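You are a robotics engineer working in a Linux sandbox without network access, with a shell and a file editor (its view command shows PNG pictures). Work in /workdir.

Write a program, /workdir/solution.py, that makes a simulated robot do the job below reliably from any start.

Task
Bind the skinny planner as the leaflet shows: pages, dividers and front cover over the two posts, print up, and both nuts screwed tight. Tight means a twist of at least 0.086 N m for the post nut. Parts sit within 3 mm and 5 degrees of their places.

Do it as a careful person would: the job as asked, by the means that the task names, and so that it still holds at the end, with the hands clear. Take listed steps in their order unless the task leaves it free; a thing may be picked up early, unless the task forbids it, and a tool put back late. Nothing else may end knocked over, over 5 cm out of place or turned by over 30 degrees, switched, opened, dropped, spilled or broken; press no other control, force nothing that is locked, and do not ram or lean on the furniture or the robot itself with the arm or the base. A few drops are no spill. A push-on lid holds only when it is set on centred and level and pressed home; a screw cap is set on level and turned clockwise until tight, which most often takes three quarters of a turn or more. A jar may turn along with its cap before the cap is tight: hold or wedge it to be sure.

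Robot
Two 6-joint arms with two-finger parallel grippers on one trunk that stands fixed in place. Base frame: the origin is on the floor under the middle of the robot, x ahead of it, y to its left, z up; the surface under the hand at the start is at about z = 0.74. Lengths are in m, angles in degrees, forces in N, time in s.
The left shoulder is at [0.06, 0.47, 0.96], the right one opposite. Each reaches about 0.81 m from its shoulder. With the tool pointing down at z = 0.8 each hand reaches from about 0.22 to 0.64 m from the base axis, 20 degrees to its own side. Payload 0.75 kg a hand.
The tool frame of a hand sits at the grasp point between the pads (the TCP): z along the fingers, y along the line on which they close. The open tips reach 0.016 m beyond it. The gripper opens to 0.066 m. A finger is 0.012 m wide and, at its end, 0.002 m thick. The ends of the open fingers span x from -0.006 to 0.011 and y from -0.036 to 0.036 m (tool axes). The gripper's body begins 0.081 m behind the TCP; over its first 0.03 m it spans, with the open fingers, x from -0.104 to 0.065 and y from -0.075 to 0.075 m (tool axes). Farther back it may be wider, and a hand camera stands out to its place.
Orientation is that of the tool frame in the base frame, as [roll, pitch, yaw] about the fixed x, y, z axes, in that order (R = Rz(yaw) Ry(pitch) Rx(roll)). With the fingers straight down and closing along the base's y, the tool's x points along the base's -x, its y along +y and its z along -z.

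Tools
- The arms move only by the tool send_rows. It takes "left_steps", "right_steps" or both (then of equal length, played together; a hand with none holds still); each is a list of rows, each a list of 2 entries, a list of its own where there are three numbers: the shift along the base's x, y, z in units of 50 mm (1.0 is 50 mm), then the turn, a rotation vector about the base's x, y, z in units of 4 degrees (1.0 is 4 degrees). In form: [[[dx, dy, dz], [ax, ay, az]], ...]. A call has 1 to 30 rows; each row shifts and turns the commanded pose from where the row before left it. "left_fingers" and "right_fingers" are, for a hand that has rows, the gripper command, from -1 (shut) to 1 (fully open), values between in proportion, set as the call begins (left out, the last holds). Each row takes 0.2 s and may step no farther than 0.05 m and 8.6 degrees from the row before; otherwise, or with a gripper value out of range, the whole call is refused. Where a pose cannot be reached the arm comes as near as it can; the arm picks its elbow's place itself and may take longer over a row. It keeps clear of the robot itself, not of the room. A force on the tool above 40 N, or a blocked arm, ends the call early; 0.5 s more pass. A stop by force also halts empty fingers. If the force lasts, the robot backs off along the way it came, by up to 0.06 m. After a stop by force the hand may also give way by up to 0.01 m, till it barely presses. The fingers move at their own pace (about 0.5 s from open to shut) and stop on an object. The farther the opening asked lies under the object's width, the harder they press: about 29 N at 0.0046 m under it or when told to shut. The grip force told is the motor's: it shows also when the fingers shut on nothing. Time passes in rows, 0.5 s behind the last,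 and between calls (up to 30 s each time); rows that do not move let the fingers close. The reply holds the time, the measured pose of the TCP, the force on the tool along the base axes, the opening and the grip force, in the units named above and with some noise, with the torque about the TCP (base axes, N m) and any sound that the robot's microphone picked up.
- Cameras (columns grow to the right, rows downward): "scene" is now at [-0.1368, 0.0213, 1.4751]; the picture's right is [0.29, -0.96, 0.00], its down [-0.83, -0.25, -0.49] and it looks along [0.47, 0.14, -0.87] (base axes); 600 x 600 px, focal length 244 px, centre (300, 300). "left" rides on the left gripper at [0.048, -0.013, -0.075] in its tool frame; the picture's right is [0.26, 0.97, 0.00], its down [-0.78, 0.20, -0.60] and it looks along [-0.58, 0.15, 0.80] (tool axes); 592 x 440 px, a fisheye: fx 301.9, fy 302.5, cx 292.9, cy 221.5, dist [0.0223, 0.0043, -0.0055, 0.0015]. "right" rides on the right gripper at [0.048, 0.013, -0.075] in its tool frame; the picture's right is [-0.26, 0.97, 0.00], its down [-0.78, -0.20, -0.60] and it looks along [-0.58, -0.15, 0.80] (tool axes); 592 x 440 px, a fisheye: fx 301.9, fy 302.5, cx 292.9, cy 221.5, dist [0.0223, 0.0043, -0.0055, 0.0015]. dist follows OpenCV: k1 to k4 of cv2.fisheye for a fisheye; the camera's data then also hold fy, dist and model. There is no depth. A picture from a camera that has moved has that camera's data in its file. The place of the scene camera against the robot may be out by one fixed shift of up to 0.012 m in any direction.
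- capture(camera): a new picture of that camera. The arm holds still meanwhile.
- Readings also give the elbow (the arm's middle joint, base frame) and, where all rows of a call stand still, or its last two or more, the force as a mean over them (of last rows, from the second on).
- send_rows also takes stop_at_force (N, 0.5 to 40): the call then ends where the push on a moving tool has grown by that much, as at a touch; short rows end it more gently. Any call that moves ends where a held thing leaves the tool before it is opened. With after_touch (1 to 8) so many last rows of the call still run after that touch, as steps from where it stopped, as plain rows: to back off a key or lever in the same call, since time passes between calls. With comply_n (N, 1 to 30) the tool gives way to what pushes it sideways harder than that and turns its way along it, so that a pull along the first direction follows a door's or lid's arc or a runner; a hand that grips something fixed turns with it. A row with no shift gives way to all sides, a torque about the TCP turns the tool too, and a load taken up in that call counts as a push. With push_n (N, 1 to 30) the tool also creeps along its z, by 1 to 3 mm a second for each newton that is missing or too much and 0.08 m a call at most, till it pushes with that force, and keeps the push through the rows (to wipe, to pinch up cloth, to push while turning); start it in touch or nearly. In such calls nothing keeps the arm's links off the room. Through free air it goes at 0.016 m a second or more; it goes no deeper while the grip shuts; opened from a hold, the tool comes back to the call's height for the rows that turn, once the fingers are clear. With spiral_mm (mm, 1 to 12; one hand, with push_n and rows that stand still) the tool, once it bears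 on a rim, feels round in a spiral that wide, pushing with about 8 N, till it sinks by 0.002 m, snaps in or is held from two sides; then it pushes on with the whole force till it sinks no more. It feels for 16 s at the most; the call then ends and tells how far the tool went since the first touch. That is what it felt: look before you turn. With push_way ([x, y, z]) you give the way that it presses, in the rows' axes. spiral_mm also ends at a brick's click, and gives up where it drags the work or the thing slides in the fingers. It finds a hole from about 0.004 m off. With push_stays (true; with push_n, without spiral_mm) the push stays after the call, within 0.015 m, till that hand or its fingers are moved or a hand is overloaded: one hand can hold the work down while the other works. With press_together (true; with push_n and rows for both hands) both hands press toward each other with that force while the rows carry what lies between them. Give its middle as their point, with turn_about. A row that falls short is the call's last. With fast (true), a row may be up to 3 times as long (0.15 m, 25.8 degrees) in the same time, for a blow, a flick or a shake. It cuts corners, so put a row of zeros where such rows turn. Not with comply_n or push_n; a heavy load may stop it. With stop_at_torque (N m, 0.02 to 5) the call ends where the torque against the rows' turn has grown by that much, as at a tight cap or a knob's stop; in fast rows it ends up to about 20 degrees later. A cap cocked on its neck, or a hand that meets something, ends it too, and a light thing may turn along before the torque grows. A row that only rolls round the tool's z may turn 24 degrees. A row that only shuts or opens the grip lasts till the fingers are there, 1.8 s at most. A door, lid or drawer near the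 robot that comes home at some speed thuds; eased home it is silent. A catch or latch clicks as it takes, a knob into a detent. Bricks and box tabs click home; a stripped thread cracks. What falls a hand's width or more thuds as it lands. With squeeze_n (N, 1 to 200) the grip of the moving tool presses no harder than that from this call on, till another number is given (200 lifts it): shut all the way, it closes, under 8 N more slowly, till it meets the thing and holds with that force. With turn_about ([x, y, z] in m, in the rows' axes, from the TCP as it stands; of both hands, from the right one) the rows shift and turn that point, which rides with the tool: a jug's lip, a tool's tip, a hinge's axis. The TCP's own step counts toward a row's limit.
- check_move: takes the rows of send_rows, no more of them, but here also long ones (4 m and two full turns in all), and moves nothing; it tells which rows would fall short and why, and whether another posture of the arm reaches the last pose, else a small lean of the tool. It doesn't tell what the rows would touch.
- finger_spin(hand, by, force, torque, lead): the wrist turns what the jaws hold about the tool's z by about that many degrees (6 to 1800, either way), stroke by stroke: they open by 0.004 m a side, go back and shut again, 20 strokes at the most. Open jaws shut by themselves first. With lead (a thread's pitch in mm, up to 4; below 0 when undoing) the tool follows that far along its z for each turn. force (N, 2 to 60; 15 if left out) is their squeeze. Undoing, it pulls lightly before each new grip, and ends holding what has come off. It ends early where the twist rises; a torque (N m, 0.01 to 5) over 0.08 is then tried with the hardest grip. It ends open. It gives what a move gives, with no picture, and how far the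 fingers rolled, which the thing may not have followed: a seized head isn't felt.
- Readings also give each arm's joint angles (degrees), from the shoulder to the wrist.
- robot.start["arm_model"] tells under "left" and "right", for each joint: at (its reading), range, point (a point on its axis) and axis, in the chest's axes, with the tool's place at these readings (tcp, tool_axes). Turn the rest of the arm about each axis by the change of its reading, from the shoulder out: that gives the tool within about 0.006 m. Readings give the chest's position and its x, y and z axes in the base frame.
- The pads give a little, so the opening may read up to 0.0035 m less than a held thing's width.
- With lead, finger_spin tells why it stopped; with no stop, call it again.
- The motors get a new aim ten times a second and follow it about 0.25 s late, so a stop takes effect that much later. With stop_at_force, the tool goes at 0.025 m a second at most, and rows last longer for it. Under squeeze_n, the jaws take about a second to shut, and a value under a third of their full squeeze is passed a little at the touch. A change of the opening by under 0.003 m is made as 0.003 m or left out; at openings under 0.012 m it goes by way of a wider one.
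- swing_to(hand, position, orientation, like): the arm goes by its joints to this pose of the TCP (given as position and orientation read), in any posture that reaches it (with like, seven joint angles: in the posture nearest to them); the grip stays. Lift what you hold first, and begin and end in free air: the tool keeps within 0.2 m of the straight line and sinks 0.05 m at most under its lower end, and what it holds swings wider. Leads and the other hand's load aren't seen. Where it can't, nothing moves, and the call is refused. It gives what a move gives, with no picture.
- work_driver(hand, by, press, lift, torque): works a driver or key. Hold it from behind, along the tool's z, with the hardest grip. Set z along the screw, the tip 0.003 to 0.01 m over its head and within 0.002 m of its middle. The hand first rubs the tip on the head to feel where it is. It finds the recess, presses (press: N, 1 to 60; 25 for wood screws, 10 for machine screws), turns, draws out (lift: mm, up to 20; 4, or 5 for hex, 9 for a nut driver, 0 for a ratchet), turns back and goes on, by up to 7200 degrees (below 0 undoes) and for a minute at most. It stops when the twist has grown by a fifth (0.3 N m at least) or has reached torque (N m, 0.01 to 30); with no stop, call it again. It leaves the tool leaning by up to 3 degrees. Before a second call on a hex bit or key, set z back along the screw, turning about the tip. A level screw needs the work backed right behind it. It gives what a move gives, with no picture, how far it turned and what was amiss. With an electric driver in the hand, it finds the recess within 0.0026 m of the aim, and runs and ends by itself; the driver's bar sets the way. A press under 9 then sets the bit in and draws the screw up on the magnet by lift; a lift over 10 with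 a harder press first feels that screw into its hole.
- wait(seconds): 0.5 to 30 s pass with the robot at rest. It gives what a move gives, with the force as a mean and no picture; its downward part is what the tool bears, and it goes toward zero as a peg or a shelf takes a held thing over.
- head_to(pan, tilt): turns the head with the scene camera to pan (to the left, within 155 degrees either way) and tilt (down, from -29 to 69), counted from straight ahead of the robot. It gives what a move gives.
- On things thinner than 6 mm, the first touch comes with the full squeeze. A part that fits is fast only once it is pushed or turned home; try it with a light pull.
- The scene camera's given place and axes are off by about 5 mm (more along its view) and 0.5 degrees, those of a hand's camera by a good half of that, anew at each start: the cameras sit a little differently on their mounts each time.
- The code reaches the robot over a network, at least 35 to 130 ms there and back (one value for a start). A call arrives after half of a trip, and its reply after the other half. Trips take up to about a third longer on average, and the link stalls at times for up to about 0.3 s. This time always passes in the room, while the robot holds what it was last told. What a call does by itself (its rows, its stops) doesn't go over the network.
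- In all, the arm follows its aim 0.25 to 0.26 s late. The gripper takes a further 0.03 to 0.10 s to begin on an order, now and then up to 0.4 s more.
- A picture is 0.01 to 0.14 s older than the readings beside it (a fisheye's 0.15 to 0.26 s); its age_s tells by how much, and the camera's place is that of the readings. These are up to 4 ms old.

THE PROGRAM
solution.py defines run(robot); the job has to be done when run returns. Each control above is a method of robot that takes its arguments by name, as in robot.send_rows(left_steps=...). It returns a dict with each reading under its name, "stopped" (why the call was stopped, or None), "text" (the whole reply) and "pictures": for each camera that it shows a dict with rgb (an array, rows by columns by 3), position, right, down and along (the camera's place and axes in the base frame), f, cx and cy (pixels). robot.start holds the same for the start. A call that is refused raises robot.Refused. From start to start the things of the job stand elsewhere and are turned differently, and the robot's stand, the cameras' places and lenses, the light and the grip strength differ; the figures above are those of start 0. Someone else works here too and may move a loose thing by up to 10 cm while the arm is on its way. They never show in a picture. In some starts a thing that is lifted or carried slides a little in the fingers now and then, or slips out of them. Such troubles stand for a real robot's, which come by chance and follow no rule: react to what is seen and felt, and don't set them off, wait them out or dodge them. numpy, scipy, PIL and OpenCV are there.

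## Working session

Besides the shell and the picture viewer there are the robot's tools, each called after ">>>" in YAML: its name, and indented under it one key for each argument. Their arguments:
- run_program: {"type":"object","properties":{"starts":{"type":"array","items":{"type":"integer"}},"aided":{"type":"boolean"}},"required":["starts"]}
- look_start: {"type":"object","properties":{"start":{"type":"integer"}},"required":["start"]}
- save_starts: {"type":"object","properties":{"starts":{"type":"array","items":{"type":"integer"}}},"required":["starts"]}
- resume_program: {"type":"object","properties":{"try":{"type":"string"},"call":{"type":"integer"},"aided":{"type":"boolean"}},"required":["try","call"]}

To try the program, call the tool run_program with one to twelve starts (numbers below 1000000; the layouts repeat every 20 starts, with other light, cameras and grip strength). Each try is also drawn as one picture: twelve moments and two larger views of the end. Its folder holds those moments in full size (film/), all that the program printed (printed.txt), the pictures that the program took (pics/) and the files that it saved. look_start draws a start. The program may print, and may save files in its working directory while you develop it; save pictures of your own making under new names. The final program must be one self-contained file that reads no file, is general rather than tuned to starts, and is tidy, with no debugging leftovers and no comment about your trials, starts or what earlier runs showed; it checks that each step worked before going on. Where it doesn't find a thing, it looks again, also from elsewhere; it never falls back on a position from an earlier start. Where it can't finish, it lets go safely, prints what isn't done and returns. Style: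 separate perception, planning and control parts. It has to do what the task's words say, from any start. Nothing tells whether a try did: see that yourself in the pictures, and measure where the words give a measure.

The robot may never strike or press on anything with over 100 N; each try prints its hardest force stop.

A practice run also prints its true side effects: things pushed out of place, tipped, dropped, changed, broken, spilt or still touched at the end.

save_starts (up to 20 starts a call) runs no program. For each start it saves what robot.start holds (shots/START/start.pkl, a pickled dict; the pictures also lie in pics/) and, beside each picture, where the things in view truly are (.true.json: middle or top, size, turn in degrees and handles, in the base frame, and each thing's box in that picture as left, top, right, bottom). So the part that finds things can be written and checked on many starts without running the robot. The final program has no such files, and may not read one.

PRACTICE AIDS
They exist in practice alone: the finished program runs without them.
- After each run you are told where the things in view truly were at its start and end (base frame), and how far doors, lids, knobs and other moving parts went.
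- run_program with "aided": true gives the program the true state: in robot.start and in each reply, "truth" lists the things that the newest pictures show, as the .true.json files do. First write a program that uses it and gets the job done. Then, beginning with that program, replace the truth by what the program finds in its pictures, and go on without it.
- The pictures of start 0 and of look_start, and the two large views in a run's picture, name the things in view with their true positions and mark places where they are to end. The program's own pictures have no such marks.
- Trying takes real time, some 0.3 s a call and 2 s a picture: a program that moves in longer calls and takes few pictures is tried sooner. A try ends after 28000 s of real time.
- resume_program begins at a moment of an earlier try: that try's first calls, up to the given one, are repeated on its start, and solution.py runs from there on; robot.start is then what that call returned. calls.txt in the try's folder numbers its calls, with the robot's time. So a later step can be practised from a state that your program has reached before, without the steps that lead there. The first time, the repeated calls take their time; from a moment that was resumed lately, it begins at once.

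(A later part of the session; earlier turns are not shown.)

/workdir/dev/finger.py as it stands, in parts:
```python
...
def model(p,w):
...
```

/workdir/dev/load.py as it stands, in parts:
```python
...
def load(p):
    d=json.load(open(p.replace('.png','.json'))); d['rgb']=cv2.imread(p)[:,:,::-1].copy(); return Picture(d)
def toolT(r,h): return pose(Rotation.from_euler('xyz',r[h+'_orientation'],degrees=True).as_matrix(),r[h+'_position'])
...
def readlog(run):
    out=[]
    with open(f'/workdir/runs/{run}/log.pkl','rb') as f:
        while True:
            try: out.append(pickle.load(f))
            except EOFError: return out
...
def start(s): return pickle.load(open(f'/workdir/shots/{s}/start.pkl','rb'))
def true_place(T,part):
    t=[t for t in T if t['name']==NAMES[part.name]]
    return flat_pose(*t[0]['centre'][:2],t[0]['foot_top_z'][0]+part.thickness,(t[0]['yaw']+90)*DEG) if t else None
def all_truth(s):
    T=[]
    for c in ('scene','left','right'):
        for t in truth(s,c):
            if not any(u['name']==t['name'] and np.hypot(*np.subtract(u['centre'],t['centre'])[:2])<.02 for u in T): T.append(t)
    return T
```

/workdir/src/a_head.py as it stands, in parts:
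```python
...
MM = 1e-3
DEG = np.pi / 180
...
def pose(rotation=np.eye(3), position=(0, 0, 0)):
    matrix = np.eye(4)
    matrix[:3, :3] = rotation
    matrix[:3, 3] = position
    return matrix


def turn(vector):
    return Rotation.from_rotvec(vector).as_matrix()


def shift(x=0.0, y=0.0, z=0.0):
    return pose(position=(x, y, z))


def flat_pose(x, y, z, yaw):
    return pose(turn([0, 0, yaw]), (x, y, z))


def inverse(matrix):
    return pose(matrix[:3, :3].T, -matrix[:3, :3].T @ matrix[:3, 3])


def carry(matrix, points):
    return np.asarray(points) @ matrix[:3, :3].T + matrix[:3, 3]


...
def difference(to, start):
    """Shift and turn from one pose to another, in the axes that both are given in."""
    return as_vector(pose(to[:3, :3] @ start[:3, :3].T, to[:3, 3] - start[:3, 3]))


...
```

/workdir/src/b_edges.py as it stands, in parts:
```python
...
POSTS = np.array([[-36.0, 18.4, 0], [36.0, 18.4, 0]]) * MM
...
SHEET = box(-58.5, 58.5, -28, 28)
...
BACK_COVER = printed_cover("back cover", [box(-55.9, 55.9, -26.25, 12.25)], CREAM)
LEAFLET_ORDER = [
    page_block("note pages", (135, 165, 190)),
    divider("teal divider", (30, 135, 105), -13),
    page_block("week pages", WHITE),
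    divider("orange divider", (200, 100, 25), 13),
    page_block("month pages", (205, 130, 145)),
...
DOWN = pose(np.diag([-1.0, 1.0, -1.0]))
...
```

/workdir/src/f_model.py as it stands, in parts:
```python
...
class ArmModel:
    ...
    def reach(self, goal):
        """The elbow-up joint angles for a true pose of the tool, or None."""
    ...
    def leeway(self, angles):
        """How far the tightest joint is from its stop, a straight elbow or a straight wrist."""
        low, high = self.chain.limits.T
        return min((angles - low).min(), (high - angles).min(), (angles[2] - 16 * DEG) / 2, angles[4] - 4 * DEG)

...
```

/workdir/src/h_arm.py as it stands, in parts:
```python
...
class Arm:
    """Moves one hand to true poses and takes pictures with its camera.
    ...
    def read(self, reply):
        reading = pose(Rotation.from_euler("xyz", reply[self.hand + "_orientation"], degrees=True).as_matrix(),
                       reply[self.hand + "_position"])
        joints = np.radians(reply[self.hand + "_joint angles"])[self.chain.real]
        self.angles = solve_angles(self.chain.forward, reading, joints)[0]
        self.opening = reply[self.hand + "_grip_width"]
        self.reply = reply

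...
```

View /workdir/start0/pics/000_scene.png

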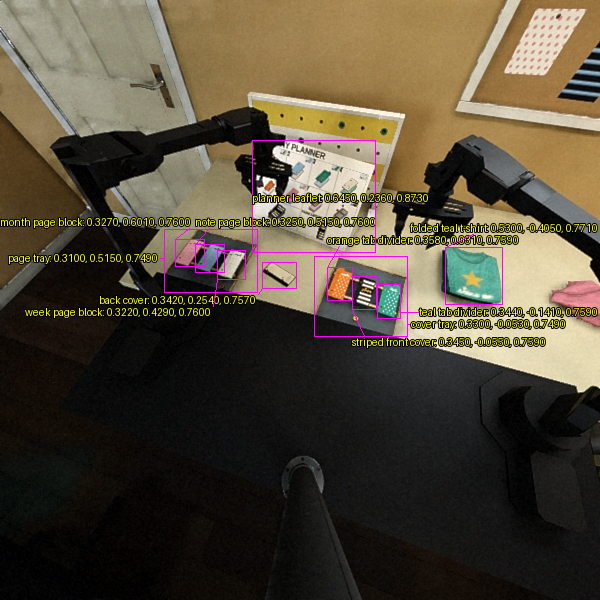

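```bash
cd /workdir && cat dev/x5.py dev/x6.py dev/an9.py dev/t_scene.py; ls runs; ls runs/015* | head -40; cat shots/0/pics/000_scene.true.json | head -c 2500
```

```text
ArmModel.SPREAD[12:15]=2*MM
NUT_OUT=circle_edges(0,0,7.3,0,60,wall=10*MM)
def precise(arm,goal,tol=.6*MM,ztol=1*MM):
    q=arm.model.reach(goal)
    for k in range(10):
        arm.run_up(q,[1,.6,.4][min(k,2)]); e=difference(arm.tool,goal); print('   precise',k,e*U)
        if np.linalg.norm(e[:2])<tol and abs(e[2])<ztol: break
def held_nut(arm,grip):
    pic=arm.look(); C=arm.model.camera_in_tool()
    f=fit_edges(pic,NUT_OUT,inverse(C)@inverse(grip),[1*MM,1*MM,.3*MM,1e-3,1e-3,1e-4],(6,4,3,2,2))
    g=inverse(C@f.pose); print('   held nut %.2f %.2f'%(f.support,f.visible),show(grip@DOWN),show(g@DOWN)); return g
def tell(arm,ref,tag):
    report(arm,ref,tag); print('      torque',arm.reply['left_wrist_torque'],'j6 %.1f lag %.2f'%(arm.angles[5]/DEG,(arm.aim-arm.angles)[5]/DEG))
    r=arm.robot.capture(camera='left'); print('      ',[(t['name'],t['centre'],t['yaw'],t['tilt']) for t in r.get('truth',[]) if ('nut' in t['name'] and t['centre'][1]>.1) or 'back' in t['name']])
def spin(arm,by,rest=2,**k):
    aim=arm.aim.copy(); n=int(abs(by)/(20*DEG))+1
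    return arm.send([aim+np.eye(6)[5]*by*min(s,n)/n for s in range(1,n+1+rest)],**k)
def run(robot):
    L=Arm(robot,'left'); st=robot.start
    lm=calibrate(L,BACK_COVER,truth_place(st,BACK_COVER))
    print('mount',show(L.model.camera_in_tool()))
    for dy in (-90,70):
        travel(L,at_z(lm.place@flat_pose(0,0,0,dy*DEG)@DOWN,.80),z=.80,rest=3)
        f=sight(L,L.look(),BACK_COVER,lm.place,False); L.model.learn(lm,L.angles,f); print('   errors',L.model.errors[:6]/DEG,show(lm.place),'mount',show(L.model.camera_in_tool()))
    t=[t for t in st['truth'] if 'nut' in t['name'] and t['centre'][1]>.2][0]
    off=lm.place[:3,3]-truth_place(st,BACK_COVER)[:3,3]; print('off',off*1e3)
    guess=flat_pose(t['centre'][0]+off[0],t['centre'][1]+off[1],.756,0)
    for h in (.05,.035):
        travel(L,flat_pose(*guess[:3,3],0)@shift(0,0,h)@DOWN,z=.80,rest=3)
        guess=levelled(nut_sight(L.look(),guess))
    place=flat_pose(*guess[:2,3],.756,0); grip=shift(0,0,TIP_DEPTH-.0075)@DOWN
    L.grip(.035); L.move(place@shift(0,0,.012)@grip,pace=.008)
    precise(L,place@grip,1*MM); grip=inverse(place)@L.tool
    L.grip(0,15); report(L,place@grip,'shut'); L.look(); L.grip(.026); spin(L,-90*DEG); report(L,place@grip,'turned'); L.look(); L.grip(0,15); report(L,place@grip,'shut')
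    grip=shift(0,0,L.tool[2,3]-.756)@DOWN
    L.move(at_z(L.tool,.81),pace=.01)
    yaw=90*DEG
    at=lm.place@shift(*POSTS[0]); at=flat_pose(*at[:2,3],.785,yaw)
    travel(L,at@shift(0,.06,.02)@grip,z=.81,rest=3); grip=held_nut(L,grip)
    travel(L,at@shift(.0,0,.03)@grip,z=.81,rest=3); pic=L.look()
    f=sight(L,pic,BACK_COVER,lm.place,False); L.model.learn(lm,L.angles,f); print('   errors',L.model.errors[:6]/DEG,show(lm.place),'mount',show(L.model.camera_in_tool()))
    held_nut(L,grip)
    at=lm.place@shift(*POSTS[0]); at=flat_pose(*at[:2,3],.785,yaw)
    set_on(L,at,grip,np.array([[0,0,-.010]]),5*MM,tol=.35*MM); tell(L,at@grip,'set')
    sight(L,L.look(),BACK_COVER,lm.place,False)
    for k in range(3):
        spin(L,-90*DEG); tell(L,at@grip,'turn')
    L.grip(.026); tell(L,at@grip,'open')
    spin(L,270*DEG); L.grip(0,15); tell(L,at@grip,'regrip')
    for k in range(3):
        spin(L,-90*DEG); tell(L,at@grip,'turn')
    L.grip(.026); tell(L,at@grip,'open')
ArmModel.SPREAD[12:15]=1*MM
exec(open('/workdir/dev/x5.py').read().split('def run')[0].split('\n',1)[1])
def stroke(arm,by,press,step=20*DEG,**k):
    base=arm.aim.copy(); dz=arm.model.forward(arm.angles)[1][2,1]; down=-np.eye(6)[1]*press/dz
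    n=int(abs(by)/step)+1
    ok=arm.send([base+down]*2+[base+down+np.eye(6)[5]*by*min(s,n)/n for s in range(1,n+2)],**k)
    return ok,down
def run(robot):
    L=Arm(robot,'left'); st=robot.start
    lm=calibrate(L,BACK_COVER,truth_place(st,BACK_COVER))
    for dy in (-80,):
        travel(L,at_z(lm.place@flat_pose(0,0,0,dy*DEG)@DOWN,.80),z=.80,rest=3)
        f=sight(L,L.look(),BACK_COVER,lm.place,False); L.model.learn(lm,L.angles,f); print('   errors',L.model.errors[:6]/DEG,show(lm.place),'mount',show(L.model.camera_in_tool()))
    t=[t for t in st['truth'] if 'nut' in t['name'] and t['centre'][1]>.2][0]
    off=lm.place[:3,3]-truth_place(st,BACK_COVER)[:3,3]; print('off',off*1e3)
    guess=flat_pose(t['centre'][0]+off[0],t['centre'][1]+off[1],.756,0)
    for h in (.04,):
        travel(L,flat_pose(*guess[:3,3],0)@shift(0,0,h)@DOWN,z=.80,rest=3)
        guess=levelled(nut_sight(L.look(),guess))
    place=flat_pose(*guess[:2,3],.756,0); grip=shift(0,0,TIP_DEPTH-.007)@DOWN
    L.grip(.035); L.move(place@shift(0,0,.012)@grip,pace=.008)
    precise(L,place@grip,1*MM); grip=inverse(place)@L.tool
    L.grip(0,15); report(L,place@grip,'shut'); L.grip(.026); spin(L,90*DEG); report(L,place@grip,'turned'); L.grip(0,20); report(L,place@grip,'shut')
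    grip=shift(0,0,L.tool[2,3]-.756)@DOWN
    L.move(at_z(L.tool,.81),pace=.01)
    yaw=100*DEG
    at=lm.place@shift(*POSTS[0]); at=flat_pose(*at[:2,3],.785,yaw)
    travel(L,at@shift(.0,0,.03)@grip,z=.81,rest=3); pic=L.look()
    f=sight(L,pic,BACK_COVER,lm.place,False); L.model.learn(lm,L.angles,f); print('   errors',L.model.errors[:6]/DEG,show(lm.place),'mount',show(L.model.camera_in_tool()))
    grip=held_nut(L,grip)
    at=lm.place@shift(*POSTS[0]); at=flat_pose(*at[:2,3],.785,yaw)
    set_on(L,at,grip,np.array([[0,0,-.010]]),5*MM,tol=.35*MM); tell(L,at@grip,'set')
    for k in range(9):
        ok,down=stroke(L,-270*DEG,(2 if k==0 else 7)*MM,stop_at_torque=.1); tell(L,at@grip,'turn %d'%k)
        if not ok: break
        L.send([L.aim-down*(3.5 if k==0 else 1)-0*down]*2); report(L,at@grip,'eased')
        L.grip(.026); report(L,at@grip,'open'); spin(L,270*DEG,rest=0); report(L,at@grip,'back')
        L.grip(0,20); report(L,at@grip,'regrip')
    for k in range(3):
        ok,down=stroke(L,-20*DEG,8*MM,step=2*DEG,stop_at_torque=.1); tell(L,at@grip,'again %d'%k)
        if ok: L.send([L.aim-down]*2)
    L.grip(.026); tell(L,at@grip,'open')
exec(open('dev/load.py').read())
names=set()
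for s in range(20):
    st=start(s); T=all_truth(s); names|={t['name'] for t in T}
    class R: start=st
    L=Arm(R,'left'); Rr=Arm(R,'right')
    B=true_place(T,BACK_COVER); lf=[t for t in T if 'leaflet' in t['name']][0]
    F=flat_pose(*lf['centre'],(lf['yaw']+90)*DEG)
    P=carry(inverse(F),carry(B,POSTS)); 
    # leaflet face: x=-.0965 at z=.74 to +.08 at z=1.0
    face=lambda z:-.0965+(z-.74)*.68
    nuts=[t['centre'] for t in T if 'nut' in t['name']]
    tr=[t for t in T if t['name']=='cover tray'][0]; TR=flat_pose(*tr['centre'],(tr['yaw']+90)*DEG)
    pt=[t for t in T if t['name']=='page tray'][0]; PT=flat_pose(*pt['centre'],(pt['yaw']+90)*DEG)
    C=carry(B,np.c_[np.array(SHEET)*MM,np.zeros(4)])
    def q(A,p,yaw=0):
        a=A.model.reach(flat_pose(p[0],p[1],.765,yaw)@DOWN); return 'none' if a is None else '%3.0f/%3.0f'%(a[2]/DEG,a[4]/DEG)
    print(s,'post-leaflet@.866: %.0f'%((face(.866)-P[:,0].max())*1e3),'gap cover tray %.0f'%((carry(inverse(TR),C)[:,1].min()-.13)*1e3),'page tray %.0f'%((-carry(inverse(PT),C)[:,1].max()-.13)*1e3),'B in tray',carry(inverse(TR),B[:3,3])[:2]*1e3,'nuts L',[q(L,n) for n in nuts],'R',[q(Rr,n) for n in nuts],[np.round(carry(inverse(PT if n[1]>.25 else TR),n)[:2]*1e3).tolist() for n in nuts],'posts',[q(L,p) for p in carry(B,POSTS)])
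print(names)
exec(open('/workdir/dev/load.py').read())
import time
N={'back cover':'back cover','note pages':'note page block','teal divider':'teal tab divider','week pages':'week page block','orange divider':'orange tab divider','month pages':'month page block','front cover':'striped front cover'}
for s in range(20):
    d=pickle.load(open(f'shots/{s}/start.pkl','rb')); pic=Picture(d['pictures']['scene'])
    T={x['name']:x for f in glob.glob(f'shots/{s}/pics/*.true.json') for x in json.load(open(f))['things']}
    t=time.time(); o=''
    for part in [BACK_COVER]+LEAFLET_ORDER:
        x=T[N[part.name]]
        f=search(pic,pic.pose,part,.743 if part is BACK_COVER else .761,(.14,.62,-.42,.82),.003,np.arange(0,360,10)*DEG,grounds=[TABLE_COLOUR] if part is BACK_COVER else (TRAY_COLOUR, TABLE_COLOUR))
        e=[np.linalg.norm(p[:2,3]-x['centre'][:2])*1e3 for _,p in f]
        o+=' | %.2f %3.0f %4.0f %.2f'%(f[0][0],e[0],wrapped(yaw_of(f[0][1])-(x['yaw']+90)*DEG)/DEG,f[1][0])
    m=[fit_mount(Picture(d['pictures'][h]),inverse(toolT(d,h))@Picture(d['pictures'][h]).pose,.066)[1] for h in ('left','right')]
    print('%2d'%s,o,np.array(m),'%.1fs'%(time.time()-t))
002_start8
003_start0
004_start4
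005_start4
006_start9
007_start9
008_start8
009_start8
010_start8
011_start8
012_start8
013_start8
014_start28
014_start8
015_start28
015_start48
015_start68
015_start8
runs/015_start28:
calls.txt
film
film.png
log.pkl
pics
printed.txt
solution.py

runs/015_start48:
calls.txt
film
film.png
log.pkl
pics
printed.txt
solution.py

runs/015_start68:
calls.txt
film
film.png
log.pkl
pics
printed.txt
solution.py

runs/015_start8:
calls.txt
film
film.png
log.pkl
pics
printed.txt
solution.py
{"time_s": 0.0, "things": [{"name": "back cover", "centre": [0.342, 0.254, 0.757], "size": [0.056, 0.117, 0.035], "yaw": -20.0, "tilt": 0, "foot_top_z": [0.74, 0.775], "box": [262, 262, 296, 288]}, {"name": "note page block", "centre": [0.325, 0.515, 0.76], "size": [0.056, 0.117, 0.005], "yaw": -92.0, "tilt": 0, "foot_top_z": [0.758, 0.763], "box": [195, 244, 224, 272]}, {"name": "teal tab divider", "centre": [0.344, -0.141, 0.759], "size": [0.056, 0.128, 0.003], "yaw": -95.0, "tilt": 0, "foot_top_z": [0.758, 0.761], "box": [377, 284, 400, 318]}, {"name": "week page block", "centre": [0.322, 0.429, 0.76], "size": [0.056, 0.117, 0.005], "yaw": -92.0, "tilt": 0, "foot_top_z": [0.758, 0.763], "box": [217, 250, 245, 279]}, {"name": "orange tab divider", "centre": [0.358, 0.031, 0.759], "size": [0.056, 0.128, 0.003], "yaw": -95.0, "tilt": 0, "foot_top_z": [0.758, 0.761], "box": [327, 267, 352, 300]}, {"name": "month page block", "centre": [0.327, 0.601, 0.76], "size": [0.056, 0.117, 0.005], "yaw": -92.0, "tilt": 0, "foot_top_z": [0.758, 0.763], "box": [175, 239, 204, 266]}, {"name": "striped front cover", "centre": [0.345, -0.055, 0.759], "size": [0.056, 0.117, 0.003], "yaw": -95.0, "tilt": 0, "foot_top_z": [0.758, 0.761], "box": [352, 276, 376, 309]}, {"name": "post nut", "centre": [0.227, 0.422,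 0.751], "size": [0.015, 0.015, 0.01], "yaw": -62.0, "tilt": 0, "foot_top_z": [0.746, 0.756]}, {"name": "post nut", "centre": [0.241, -0.046, 0.751], "size": [0.015, 0.015, 0.01], "yaw": 85.0, "tilt": 0, "foot_top_z": [0.746, 0.756]}, {"name": "planner leaflet", "centre": [0.645, 0.236, 0.873], "size": [0.42, 0.193, 0.265], "yaw": -100.0, "tilt": 0, "foot_top_z": [0.74, 1.005], "box": [252, 140, 375, 252]}, {"name": "cover tray", "centre": [0.33, -0.053, 0.749], "size": [0.26, 0.28, 0.018], "yaw": -95.0, "tilt": 0, "foot_top_z": [0.74, 0.758], "box": [314, 256, 407, 336]}, {"name": "page tray", "centre": [0.31, 0.515, 0.749], "size": [0.26, 0.28, 0.018], "yaw": -92.0, "tilt": 0, "foot_top_z": [0.74, 0.758], "box": [164, 229, 257, 292]}, {"name": "folded teal t-shirt", "centre": [0.53, -0.405, 0.771], "size": [0.189, 0.229, 0.021], "yaw": -89.0, "tilt": 0, "foot_top_z": [0.761, 0.782], "box": [445, 247, 502, 304]}]}
```

```bash
cd /workdir && cat > dev/an10.py <<'E'
exec(open('dev/load.py').read())
U=np.r_[[1e3]*3,[1/DEG]*3]
for run in ['015_start28','015_start48']:
    log=readlog(run); st=log[0][2]
    cmd=pose(DOWN[:3,:3],st['left_position']); seen=0
    for name,k,r in log[1:]:
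        if name!='send_rows': continue
        before=cmd.copy()
        for a,b in k['left_steps']:
            cmd=pose(turn(np.array(b)*4*DEG)@cmd[:3,:3],cmd[:3,3]+np.array(a)*.05)
        T=toolT(r,'left')
        if r['time']>110 : print('t=%.1f'%r['time'],len(k['left_steps']),{x:y for x,y in k.items() if x!='left_steps'},'cmd-T',difference(cmd,T)*U,'pos',T[:3,3]*1e3,'F',r.get('left_mean force'),r['left_gripper_force'],(r['stopped'] or '')[:200])
        if r['stopped']: seen+=1
        if seen>2: break
    print(r['text'][:1500])
E
python dev/an10.py; cat runs/015_start28/printed.txt | tail -22
```

```text
t=112.7 14 {'left_fingers': -0.25} cmd-T [ 2.65 -3.23 -1.99 -0.78 -0.87  0.78] pos [308.9 268.  788. ] F None 0.1 
t=114.4 5 {'left_fingers': -1.0} cmd-T [ -4.21   2.55 -10.26   0.48   0.55   0.13] pos [309.  267.7 787.7] F [0.78, 0.7, 11.35] 32.6 
t=119.4 14 {'stop_at_torque': 0.09} cmd-T [-4.47  2.17 -9.15  0.43  0.59 -0.48] pos [309.2 267.9 786.6] F [0.84, 0.04, 9.66] 33.2 
t=120.2 1 {} cmd-T [ 2.4  -3.21 -0.79 -0.72 -0.82 -0.08] pos [309.1 267.8 786.8] F None 33.2 
t=123.9 14 {'left_fingers': -0.25} cmd-T [ 2.61 -2.8  -1.96 -0.66 -0.8   0.5 ] pos [308.7 267.5 787.1] F None 0.1 
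t=125.6 5 {'left_fingers': -1.0} cmd-T [ -3.66   2.61 -10.07   0.41   0.37   0.06] pos [308.3 267.5 786.8] F [-0.33, 0.0, 12.01] 33.4 
t=134.6 26 {'stop_at_torque': 0.06} cmd-T [-2.97  2.09 -9.58  0.07  0.52 -0.85] pos [307.8 267.9 786.3] F [0.38, -0.38, 11.43] 33.1 
t=135.4 1 {} cmd-T [ 4.3  -3.42 -1.76 -1.15 -1.13  0.47] pos [307.2 268.  786.9] F None 32.9 
t=139.2 14 {'left_fingers': -0.25} cmd-T [ 3.32 -2.12 -2.13 -0.81 -0.87  0.41] pos [307.8 266.9 786.8] F None 0.1 
t=140.9 5 {'left_fingers': -1.0} cmd-T [-2.98  3.19 -9.72  0.28  0.34  0.17] pos [307.8 266.7 786.4] F [-1.06, 0.26, 10.96] 33.7 
t=151.5 26 {'stop_at_torque': 0.06} cmd-T [-2.29  2.37 -9.32  0.1   0.37  0.15] pos [307.3 267.4 786. ] F [0.26, -0.32, 11.81] 32.4 
t=152.3 1 {} cmd-T [ 4.41 -2.84 -1.63 -1.01 -1.03  0.37] pos [306.9 267.5 786.3] F None 33.1 
t=155.9 14 {'left_fingers': -0.25} cmd-T [ 3.31 -1.16 -2.17 -0.63 -0.81  1.11] pos [307.9 266.2 786.4] F None 0.0 
t=157.7 5 {'left_fingers': -1.0} cmd-T [-2.95  4.19 -9.88  0.48  0.4   0.57] pos [307.8 266.  786.1] F [-1.57, 0.69, 11.37] 33.8 
t=160.9 26 {'stop_at_torque': 0.06} cmd-T [ -2.25   3.67  -9.89  -1.93  -1.3  -90.29] pos [307.3 266.4 786.1] F None 33.0 stopped in row 8 (left hand): the torque grew by the amount asked; the commanded pose is now the measured one
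t=161.7 1 {} cmd-T [ -0.48   4.22 -11.76  -0.69  -2.55 -90.39] pos [309.5 264.5 786.1] F None 32.6 
t=165.7 14 {'left_fingers': -0.25} cmd-T [ -2.99   4.37 -10.97  -0.39  -1.99 -90.46] pos [312.  264.8 785.1] F None 0.0 
t=167.5 5 {'left_fingers': -1.0} cmd-T [ -9.64   9.32 -18.43  -0.54   0.05 -90.8 ] pos [312.1 265.1 784.6] F [0.79, -0.26, 14.31] 32.7 
t=171.0 26 {'stop_at_torque': 0.09} cmd-T [  -7.05   11.9   -18.04   -2.39   -3.96 -179.83] pos [309.7 262.4 784.2] F None 32.5 stopped in row 7 (left hand): the torque grew by the amount asked; the commanded pose is now the measured one
t=171.8 1 {} cmd-T [  -5.42   15.02  -18.23   -2.24   -3.34 -179.87] pos [309.7 262.4 784.2] F None 33.1 
t=175.2 14 {'left_fingers': -0.25} cmd-T [ -7.67  11.68 -17.93   4.02   2.76 179.8 ] pos [310.7 266.6 784.1] F None 0.0 
t=176.9 5 {'left_fingers': -1.0} cmd-T [-12.86  15.81 -24.08   5.76   1.37 179.58] pos [310.6 266.7 783.7] F [1.61, -1.35, 9.13] 33.5 
t=186.7 26 {'stop_at_torque': 0.09} cmd-T [ -6.76  14.49 -22.39   4.15   1.63 178.97] pos [304.7 267.9 782. ] F [-5.85, 1.59, 9.78] 33.1 
t=187.5 1 {} cmd-T [ -1.77  10.16 -15.93   2.35   3.2  179.66] pos [305.  268.  782.1] F None 33.3 
t=191.6 14 {'left_fingers': -0.25} cmd-T [ -7.85   9.91 -15.32   5.38   2.59 179.68] pos [310.1 268.7 782. ] F None 0.1 
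t=193.4 5 {'left_fingers': -1.0} cmd-T [-13.17  14.2  -22.33   6.94   1.03 179.45] pos [309.7 269.  781.8] F [6.8, -3.29, 5.72] 33.7 
t=204.7 26 {'stop_at_torque': 0.12} cmd-T [ -8.97  12.48 -21.63   4.96   1.39 178.87] pos [305.7 270.6 781.1] F [-3.25, 1.99, 8.56] 32.7 
t=205.6 1 {} cmd-T [ -3.86   8.99 -14.92   2.86   3.12 179.27] pos [306.3 269.5 781.6] F None 33.3 
t=209.1 14 {'left_fingers': -0.25} cmd-T [  -7.07    9.92  -15.28   -5.86   -2.17 -179.75] pos [308.7 268.4 783.1] F None 0.1 
t=210.9 5 {'left_fingers': -1.0} cmd-T [-14.54  16.48 -24.21   8.02   0.57 179.29] pos [308.9 267.7 782.8] F [4.48, -2.3, 7.22] 33.3 
t=217.7 26 {'stop_at_torque': 0.15} cmd-T [-10.24  16.26 -23.21   4.33   0.42 135.18] pos [304.8 267.8 781.8] F None 33.4 stopped in row 16 (left hand): the torque grew by the amount asked; the commanded pose is now the measured one
time: 217.7
left_position: [0.3048, 0.2678, 0.7818]
left_orientation: [-179.5, -2.4, -156.6]
left_wrist_force: [2.1, -0.3, 3.5]
left_wrist_torque: [0.16, 0.04, -0.35]
left_grip_width: 0.0126
left_gripper_force: 33.4
left_joint angles: [38.1, 17.8, 0.0, 127.3, 4.0, 35.7, 58.2]
left_elbow: [0.1769, 0.3779, 1.2271]
right_position: [0.3466, -0.0581, 0.9681]
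right_orientation: [-178.9, -1.0, -179.5]
right_wrist_force: [0.4, 0.4, 0.2]
right_wrist_torque: [0.0, -0.01, 0.0]
right_grip_width: 0.0659
right_gripper_force: 0.1
right_joint angles: [55.1, 31.5, 0.0, 61.8, 0.2, 88.2, 54.6]
right_elbow: [0.179, -0.3, 1.1849]
left joints allow a turn about the tool's z of: [230.0, -110.0]
chest position: [0.0, 0.0, 0.96]
chest axes: [[1.0, 0.0, 0.0001], [0.0, 1.0, 0.0], [-0.0001, 0.0, 1.0]]
head pan, tilt: [17.8, 61.6]
stopped in row 16 (left hand): the torque grew by the amount asked; the commanded pose is now the measured one
t=113.6 14 {'left_fingers': -0.25} cmd-T [ 2.45 -3.78 -3.28 -0.73 -1.15  0.69] pos [308.6 268.7 786.1] F None 0.1 
t=115.5 5 {'left_fingers': -1.0} cmd-T [ -4.43   1.18 -10.52   0.25   0.38  -0.26] pos [309.5 268.6 785.8] F [-0.49, 0.74, 9.02] 33.1 
t=126.5 26 {'stop_at_torque': 0.06} cmd-T [-3.71  0.87 -9.72  0.3   0.3  -0.17] pos [308.8 268.9 785. ] F [0.76, -0.07, 9.65] 33.5 
t=127.4 1 {} cmd-T [ 2.36 -4.   -2.38 -0.76 -1.04 -0.3 ] pos [308.7 268.9 785.2] F None 32.8 
t=131.1 14 {'left_fingers': -0.25} cmd-T [ 1.78 -3.5  -3.05 -0.64 -0.75  0.73] pos [309.2 268.6 785.4] F None 0.2 
t=132.9 5 {'left_fingers': -1.0} cmd-T [ -4.72   2.03 -11.17   0.51   0.53   0.39] pos [309.  268.5 785.2] F [0.47, -0.22, 10.74] 33.1 
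t=141.9 26 {'stop_at_torque': 0.06} cmd-T [ -4.21   1.81 -10.67   0.15   0.46  -0.12] pos [308.5 268.7 784.7] F [-1.01, 0.49, 11.1] 33.1 
t=142.8 1 {} cmd-T [ 2.6  -3.52 -2.55 -0.9  -0.97  0.24] pos [308.4 268.6 784.9] F None 32.9 
t=146.6 14 {'left_fingers': -0.25} cmd-T [ 2.15 -2.68 -3.19 -0.76 -0.87  0.68] pos [308.6 268.  785.2] F None 0.0 
t=148.4 5 {'left_fingers': -1.0} cmd-T [ -4.78   3.07 -11.29   0.49   0.53   0.54] pos [308.8 267.7 784.9] F [1.13, -0.79, 11.09] 33.5 
t=151.8 26 {'stop_at_torque': 0.06} cmd-T [ -4.47   2.96 -11.29  -1.72  -1.15 -93.52] pos [308.5 267.8 784.9] F None 33.1 stopped in row 6 (left hand): the torque grew by the amount asked; the commanded pose is now the measured one
t=152.7 1 {} cmd-T [ -5.31   3.08 -13.98  -0.08  -2.23 -94.11] pos [311.6 265.2 784.7] F None 32.9 
t=157.2 14 {'left_fingers': -0.25} cmd-T [ -6.27   1.87 -12.75  -0.42  -1.46 -93.88] pos [312.5 266.8 783.3] F None 0.0 
t=159.0 5 {'left_fingers': -1.0} cmd-T [-12.42   7.5  -20.7   -0.95   0.53 -94.2 ] pos [311.6 266.8 782.8] F [0.59, 0.46, 15.36] 33.1 
t=169.6 26 {'stop_at_torque': 0.09} cmd-T [ -6.1    8.29 -15.9   -1.37  -2.03 -93.78] pos [305.3 266.  778. ] F [-4.48, 0.18, 9.23] 33.0 
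t=170.6 1 {} cmd-T [  0.35   1.66  -7.95  -1.27  -4.07 -93.88] pos [305.9 267.  778.5] F None 33.2 
t=174.2 14 {'left_fingers': -0.25} cmd-T [ -4.29   0.62  -8.42  -2.06  -1.53 -94.05] pos [309.3 268.8 779.4] F None 0.0 
t=176.0 5 {'left_fingers': -1.0} cmd-T [ -9.33   4.92 -14.91  -2.15   0.21 -93.96] pos [309.1 268.7 779.3] F [4.22, -2.03, 4.77] 33.5 
t=179.7 26 {'stop_at_torque': 0.09} cmd-T [ -7.11   6.11 -14.21   3.49   2.67 178.78] pos [306.9 267.5 778.6] F None 33.5 stopped in row 8 (left hand): the torque grew by the amount asked; the commanded pose is now the measured one
t=180.7 1 {} cmd-T [ -4.73   4.57 -10.64   2.48   2.88 178.27] pos [307.1 268.  778.7] F None 32.9 
t=184.5 14 {'left_fingers': -0.25} cmd-T [ -6.51   3.82 -11.03   2.78   2.77 178.5 ] pos [308.6 268.9 780.7] F None 0.0 
t=186.3 5 {'left_fingers': -1.0} cmd-T [-12.55   9.51 -19.52   5.5    0.65 178.16] pos [307.4 269.  780.2] F [1.58, -0.31, 9.18] 33.0 
t=197.8 26 {'stop_at_torque': 0.12} cmd-T [ -8.03   5.79 -17.92   6.8    1.82 177.66] pos [302.9 272.7 778.6] F [-4.11, 2.76, 8.46] 32.9 
t=198.7 1 {} cmd-T [ -2.59   1.3   -9.63   4.     4.12 178.13] pos [304.7 271.4 779.3] F None 33.0 
t=202.3 14 {'left_fingers': -0.25} cmd-T [ -6.47   3.03 -11.61   3.64   2.77 178.69] pos [308.5 269.8 782.5] F None 0.1 
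t=204.1 5 {'left_fingers': -1.0} cmd-T [-14.49   9.72 -21.09   5.97   0.93 178.05] pos [308.8 269.3 782.3] F [2.12, -0.28, 10.23] 33.0 
t=213.5 26 {'stop_at_torque': 0.15} cmd-T [ -8.37   7.8  -18.79   7.2    2.43 176.94] pos [302.7 271.2 780. ] F None 32.7 stopped in row 25 (left hand): the torque grew by the amount asked; the commanded pose is now the measured one
time: 213.5
left_position: [0.3027, 0.2712, 0.78]
left_orientation: [-177.8, -2.5, 160.4]
left_wrist_force: [0.0, -0.6, 3.5]
left_wrist_torque: [0.16, 0.04, 0.03]
left_grip_width: 0.0129
left_gripper_force: 32.7
left_joint angles: [37.5, 18.1, 0.0, 127.4, 4.8, 36.3, 14.0]
left_elbow: [0.1789, 0.3792, 1.2269]
right_position: [0.2783, -0.0754, 1.0503]
right_orientation: [-179.0, -0.5, -179.8]
right_wrist_force: [-0.1, -0.2, 0.1]
right_wrist_torque: [0.0, -0.01, -0.01]
right_grip_width: 0.0659
right_gripper_force: 0.1
right_joint angles: [61.0, 19.5, 0.0, 65.3, 0.0, 96.3, 60.8]
right_elbow: [0.136, -0.333, 1.2229]
left joints allow a turn about the tool's z of: [190.0, -160.0]
chest position: [-0.0001, -0.0001, 0.9598]
chest axes: [[1.0, 0.0, 0.0001], [0.0, 1.0, 0.0], [-0.0001, 0.0, 1.0]]
head pan, tilt: [18.6, 49.7]
stopped in row 25 (left hand): the torque grew by the amount asked; the commanded pose is now the measured one
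back      t=124 [-0.9 -0.  -6.1 -0.2 -0.3] F [0.0, 0.9, 0.0] Tz -0.16 w 0.0246 j6 133.7 
press 13  t=126 [-1.3  0.  -6.4 -0.1 -0.1] F [-0.33, 0.0, 12.01] Tz 0.05 w 0.0137 j6 134.0 
turn 2007 118 tq0.06 t=135 [-1.8  0.4 -6.9  0.3  0.1] F [0.38, -0.38, 11.43] Tz 0.20 w 0.0137 j6 15.6 [([0.348, 0.26, 0.757], -73.0, 0), ([0.308, 0.267, 0.772], 87.0, 0)]
back      t=139 [-1.8 -0.6 -6.4  0.  -0.2] F [-3.7, 3.3, -0.2] Tz -0.06 w 0.0246 j6 134.1 
press 12  t=141 [-1.8 -0.8 -6.8  0.  -0.1] F [-1.06, 0.26, 10.96] Tz 0.05 w 0.0134 j6 134.2 
turn 2127 120 tq0.06 t=152 [-2.3 -0.1 -7.2  0.1  0.1] F [0.26, -0.32, 11.81] Tz -0.08 w 0.0134 j6 14.5 [([0.348, 0.259, 0.757], -73.0, 0), ([0.308, 0.267, 0.772], -35.0, 0)]
back      t=156 [-1.7 -1.3 -6.8 -0.2 -0.2] F [-0.9, -0.3, -0.3] Tz -0.16 w 0.0246 j6 133.3 
press 12  t=158 [-1.8 -1.5 -7.1 -0.2 -0.1] F [-1.57, 0.69, 11.37] Tz -0.09 w 0.0134 j6 133.7 
turn 2156 29 tq0.06 t=161 [-2.3 -1.1 -7.1 -0.2  0.1] F [1.9, -0.6, 0.9] Tz -0.30 w 0.0134 j6 104.5 stopped in row 8 ([([0.347, 0.26, 0.757], -73.0, 0), ([0.307, 0.267, 0.772], -64.0, 0)]
back      t=166 [ 2.3 -2.9 -8.1 -0.7 -1.2] F [1.4, -0.9, 2.0] Tz -0.18 w 0.0246 j6 134.9 
press 12  t=168 [ 2.4 -2.6 -8.6 -0.7 -1.3] F [0.79, -0.26, 14.31] Tz -0.03 w 0.0134 j6 135.3 
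turn 2187 32 tq0.09 t=171 [-0.1 -5.3 -9.  -0.9 -1.1] F [3.0, -1.1, 0.9] Tz -0.20 w 0.0137 j6 103.8 stopped in row 7 ([([0.344, 0.241, 0.757], -96.0, 0), ([0.31, 0.263, 0.772], -90.0, 0)]
back      t=175 [ 1.1 -1.  -9.1 -0.1 -0.9] F [0.2, -0.7, 0.2] Tz -0.10 w 0.0246 j6 135.4 
press 10  t=177 [ 0.9 -1.  -9.5 -0.1 -0.9] F [1.61, -1.35, 9.13] Tz 0.04 w 0.0137 j6 135.6 
turn 2309 122 tq0.09 t=187 [ -5.    0.5 -11.3  -1.7   0.6] F [-5.85, 1.59, 9.78] Tz 0.19 w 0.0137 j6 13.8 [([0.278, 0.236, 0.757], 172.0, 0), ([0.301, 0.269, 0.772], 178.0, 0)]
back      t=192 [  0.4   1.1 -11.2  -0.   -0.2] F [4.9, -2.1, -4.5] Tz -0.10 w 0.0248 j6 134.9 
press 11  t=193 [  0.    1.4 -11.4   0.   -0.4] F [6.8, -3.29, 5.72] Tz -0.11 w 0.0137 j6 135.4 
turn 2431 122 tq0.12 t=205 [ -4.    3.3 -12.2  -1.8   0.8] F [-3.25, 1.99, 8.56] Tz 0.19 w 0.0137 j6 13.5 [([0.282, 0.306, 0.757], 58.0, 0), ([0.303, 0.271, 0.772], 64.0, 0)]
back      t=209 [ -0.9   0.9 -10.1   0.3  -0. ] F [0.8, 0.2, -3.6] Tz -0.12 w 0.0248 j6 134.8 
press 14  t=211 [ -0.7   0.1 -10.4   0.1  -0.1] F [4.48, -2.3, 7.22] Tz -0.02 w 0.0139 j6 135.5 
turn 2508 77 tq0.15 t=218 [ -4.9   0.3 -11.5  -1.    0.5] F [2.1, -0.3, 3.5] Tz -0.35 w 0.0126 j6 58.1 stopped in row 16 [([0.3, 0.309, 0.757], 40.0, 0), ([0.309, 0.27, 0.772], 46.0, 0)]
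open      t=219 [ -5.    0.6 -11.5  -0.9   0.6] F [-0.92, 1.77, 0.51] Tz -0.05 w 0.0256 j6 59.3 [([0.3, 0.31, 0.757], 40.0, 0), ([0.309, 0.27, 0.772], 46.0, 0)]
```

```bash
cd /workdir && cat > dev/an11.py <<'E'
exec(open('dev/load.py').read())
for s in range(20):
    st=start(s); T=all_truth(s)
    class R: start=st
    L=Arm(R,'left'); Rr=Arm(R,'right')
    B=true_place(T,BACK_COVER); lf=[t for t in T if 'leaflet' in t['name']]
    o='%2d '%s
    if lf:
        F=flat_pose(*lf[0]['centre'],(lf[0]['yaw']+90)*DEG); P=carry(inverse(F),carry(B,POSTS)); o+='leaf %3.0f'%((-.0965+(.866-.74)*.68-P[:,0].max())*1e3)
    else: o+='leaf  ? '
    tr=[t for t in T if t['name']=='cover tray'][0]; TR=flat_pose(*tr['centre'][:2],.761,(tr['yaw']+90)*DEG)
    def lee(A,P,g):
        a=A.model.reach(P@g); return -9 if a is None else A.model.leeway(a)/DEG
    def grips(mx=30): return [(t,f,flat_pose(0,0,0,f*np.pi)@pose(turn([0,t*DEG,0]))@shift(0,0,.006)@DOWN) for t in sorted(range(-mx,mx+1,5),key=abs) for f in (0,1)]
    def route(A,P,Q):
        for t,f,g in grips():
            if min(lee(A,P,g),lee(A,shift(0,0,.05)@P,g),lee(A,Q,g),lee(A,shift(0,0,.05)@Q,g))>5: return '%3d'%abs(t)
        return '  -'
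    Bt=shift(0,0,.02)@B
    spots=[TR@shift(-.14+.013,.13-.013)@flat_pose(0,0,0,a*DEG) for a in (45,225)]
    C=carry(inverse(B),carry(spots[0],np.c_[np.array(SHEET)*MM,np.zeros(4)]))
    gap=np.hypot(np.maximum(abs(C[:,0])-.07,0),np.maximum(abs(C[:,1])-.028,0)).min()
    o+=' gap %3.0f spot %s spot->B %s'%(gap*1e3,np.round(spots[0][:2,3],2),[route(L,p,Bt) for p in spots])
    for part in LEAFLET_ORDER:
        P=true_place(T,part); d=route(L,P,Bt); o+=' | %s %s'%(part.name[:4],d)
        if d!='  0': o+=' R'+''.join(route(Rr,P,p) for p in spots)
    n=[t['centre'] for t in T if 'nut' in t['name']]
    o+=' nuts '+str([round(lee(L,flat_pose(*c,0),shift(0,0,.014)@DOWN)) for c in n])+' Rn %.0f'%lee(Rr,TR@shift(-.14+.035,.13-.035),DOWN)
    print(o)
E
python dev/an11.py
```

```text
 0 leaf 303 gap  82 spot [0.21 0.07] spot->B ['  0', '  0'] | note   0 | teal   - R  0  0 | week   0 | oran   0 | mont   0 | fron   5 R  0  0 nuts [12, 17] Rn 16
 1 leaf 198 gap 137 spot [0.23 0.07] spot->B ['  0', '  0'] | note   0 | teal   - R  0  0 | week   0 | oran   0 | mont   0 | fron   5 R  0  0 nuts [18, 16] Rn 15
 2 leaf 182 gap 129 spot [0.22 0.07] spot->B ['  0', '  0'] | note   0 | teal   - R  0  0 | week   0 | oran   0 | mont   0 | fron  15 R  0  0 nuts [13, 14] Rn 17
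 3 leaf 220 gap 140 spot [0.24 0.02] spot->B ['  0', '  0'] | note   0 | teal   - R  0  0 | week   0 | oran   0 | mont   0 | fron   - R  0  0 nuts [19, -9] Rn 23
 4 leaf 179 gap 168 spot [ 0.23 -0.03] spot->B ['  0', '  0'] | note   0 | teal   - R  0  0 | week   0 | oran  10 R  0  0 | mont   0 | fron   - R  0  0 nuts [19, -9] Rn 30
 5 leaf 259 gap 160 spot [0.3  0.06] spot->B ['  0', '  0'] | note   0 | teal   - R  0  0 | week   0 | oran   5 R 20  - | mont   0 | fron   - R  0  0 nuts [23, 5] Rn 11
 6 leaf 253 gap 126 spot [0.21 0.09] spot->B ['  0', '  0'] | note   0 | teal   - R  0  0 | week   0 | oran   0 | mont   0 | fron   0 nuts [16, 17] Rn 11
 7 leaf 162 gap  75 spot [0.26 0.16] spot->B ['  0', '  0'] | note   0 | teal  20 R 30  - | week   0 | oran   0 | mont   0 | fron   0 nuts [21, 28] Rn -9
 8 leaf 229 gap  62 spot [0.22 0.12] spot->B ['  0', '  0'] | note   0 | teal   - R 10 10 | week   0 | oran   0 | mont   0 | fron   0 nuts [16, 24] Rn 5
 9 leaf 231 gap  40 spot [0.26 0.1 ] spot->B ['  0', '  0'] | note   0 | teal   - R  5  5 | week   0 | oran   0 | mont   0 | fron  10 R  5  5 nuts [17, 17] Rn 5
10 leaf 290 gap 119 spot [ 0.25 -0.07] spot->B ['  0', '  0'] | note   0 | teal   - R  0  0 | week   0 | oran   - R  0  0 | mont   0 | fron   - R  0  0 nuts [21, -9] Rn 35
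11 leaf  ?  gap  95 spot [ 0.21 -0.  ] spot->B ['  0', '  0'] | note   0 | teal   - R  0  0 | week   0 | oran   5 R  0  0 | mont   0 | fron   - R  0  0 nuts [21, -9] Rn 29
12 leaf 243 gap  60 spot [0.28 0.03] spot->B ['  0', '  0'] | note   0 | teal   - R  0  0 | week   0 | oran   5 R  5  5 | mont   0 | fron   - R  0  0 nuts [19, -9] Rn 18
13 leaf  ?  gap 119 spot [0.25 0.  ] spot->B ['  0', '  0'] | note   0 | teal   - R  0  0 | week   0 | oran   5 R  0  0 | mont   0 | fron   - R  0  0 nuts [23, -9] Rn 26
14 leaf 264 gap 146 spot [0.21 0.01] spot->B ['  0', '  0'] | note   0 | teal   - R  0  0 | week   0 | oran   0 | mont   0 | fron   - R  0  0 nuts [16, -9] Rn 27
15 leaf 210 gap  86 spot [0.22 0.07] spot->B ['  0', '  0'] | note   0 | teal   - R  0  0 | week   0 | oran   0 | mont   0 | fron  10 R  0  0 nuts [14, 12] Rn 16
16 leaf 246 gap 124 spot [0.25 0.08] spot->B ['  0', '  0'] | note   0 | teal   - R  0  0 | week   0 | oran   0 | mont   0 | fron  15 R  0  0 nuts [21, 15] Rn 11
17 leaf 285 gap 108 spot [ 0.29 -0.03] spot->B ['  0', '  0'] | note  25 R  -  - | teal   - R  0  0 | week   0 | oran   - R  0  0 | mont  10 R  -  - | fron   - R  0  0 nuts [26, -9] Rn 26
18 leaf 226 gap  86 spot [0.19 0.13] spot->B ['  0', '  0'] | note   0 | teal  10 R 10 10 | week   0 | oran   0 | mont   0 | fron   0 nuts [15, 30] Rn -9
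19 leaf 333 gap   1 spot [0.28 0.02] spot->B ['  0', '  0'] | note   0 | teal   - R  0  0 | week   0 | oran  15 R  0  0 | mont   0 | fron   - R  0  0 nuts [19, -9] Rn 21
```

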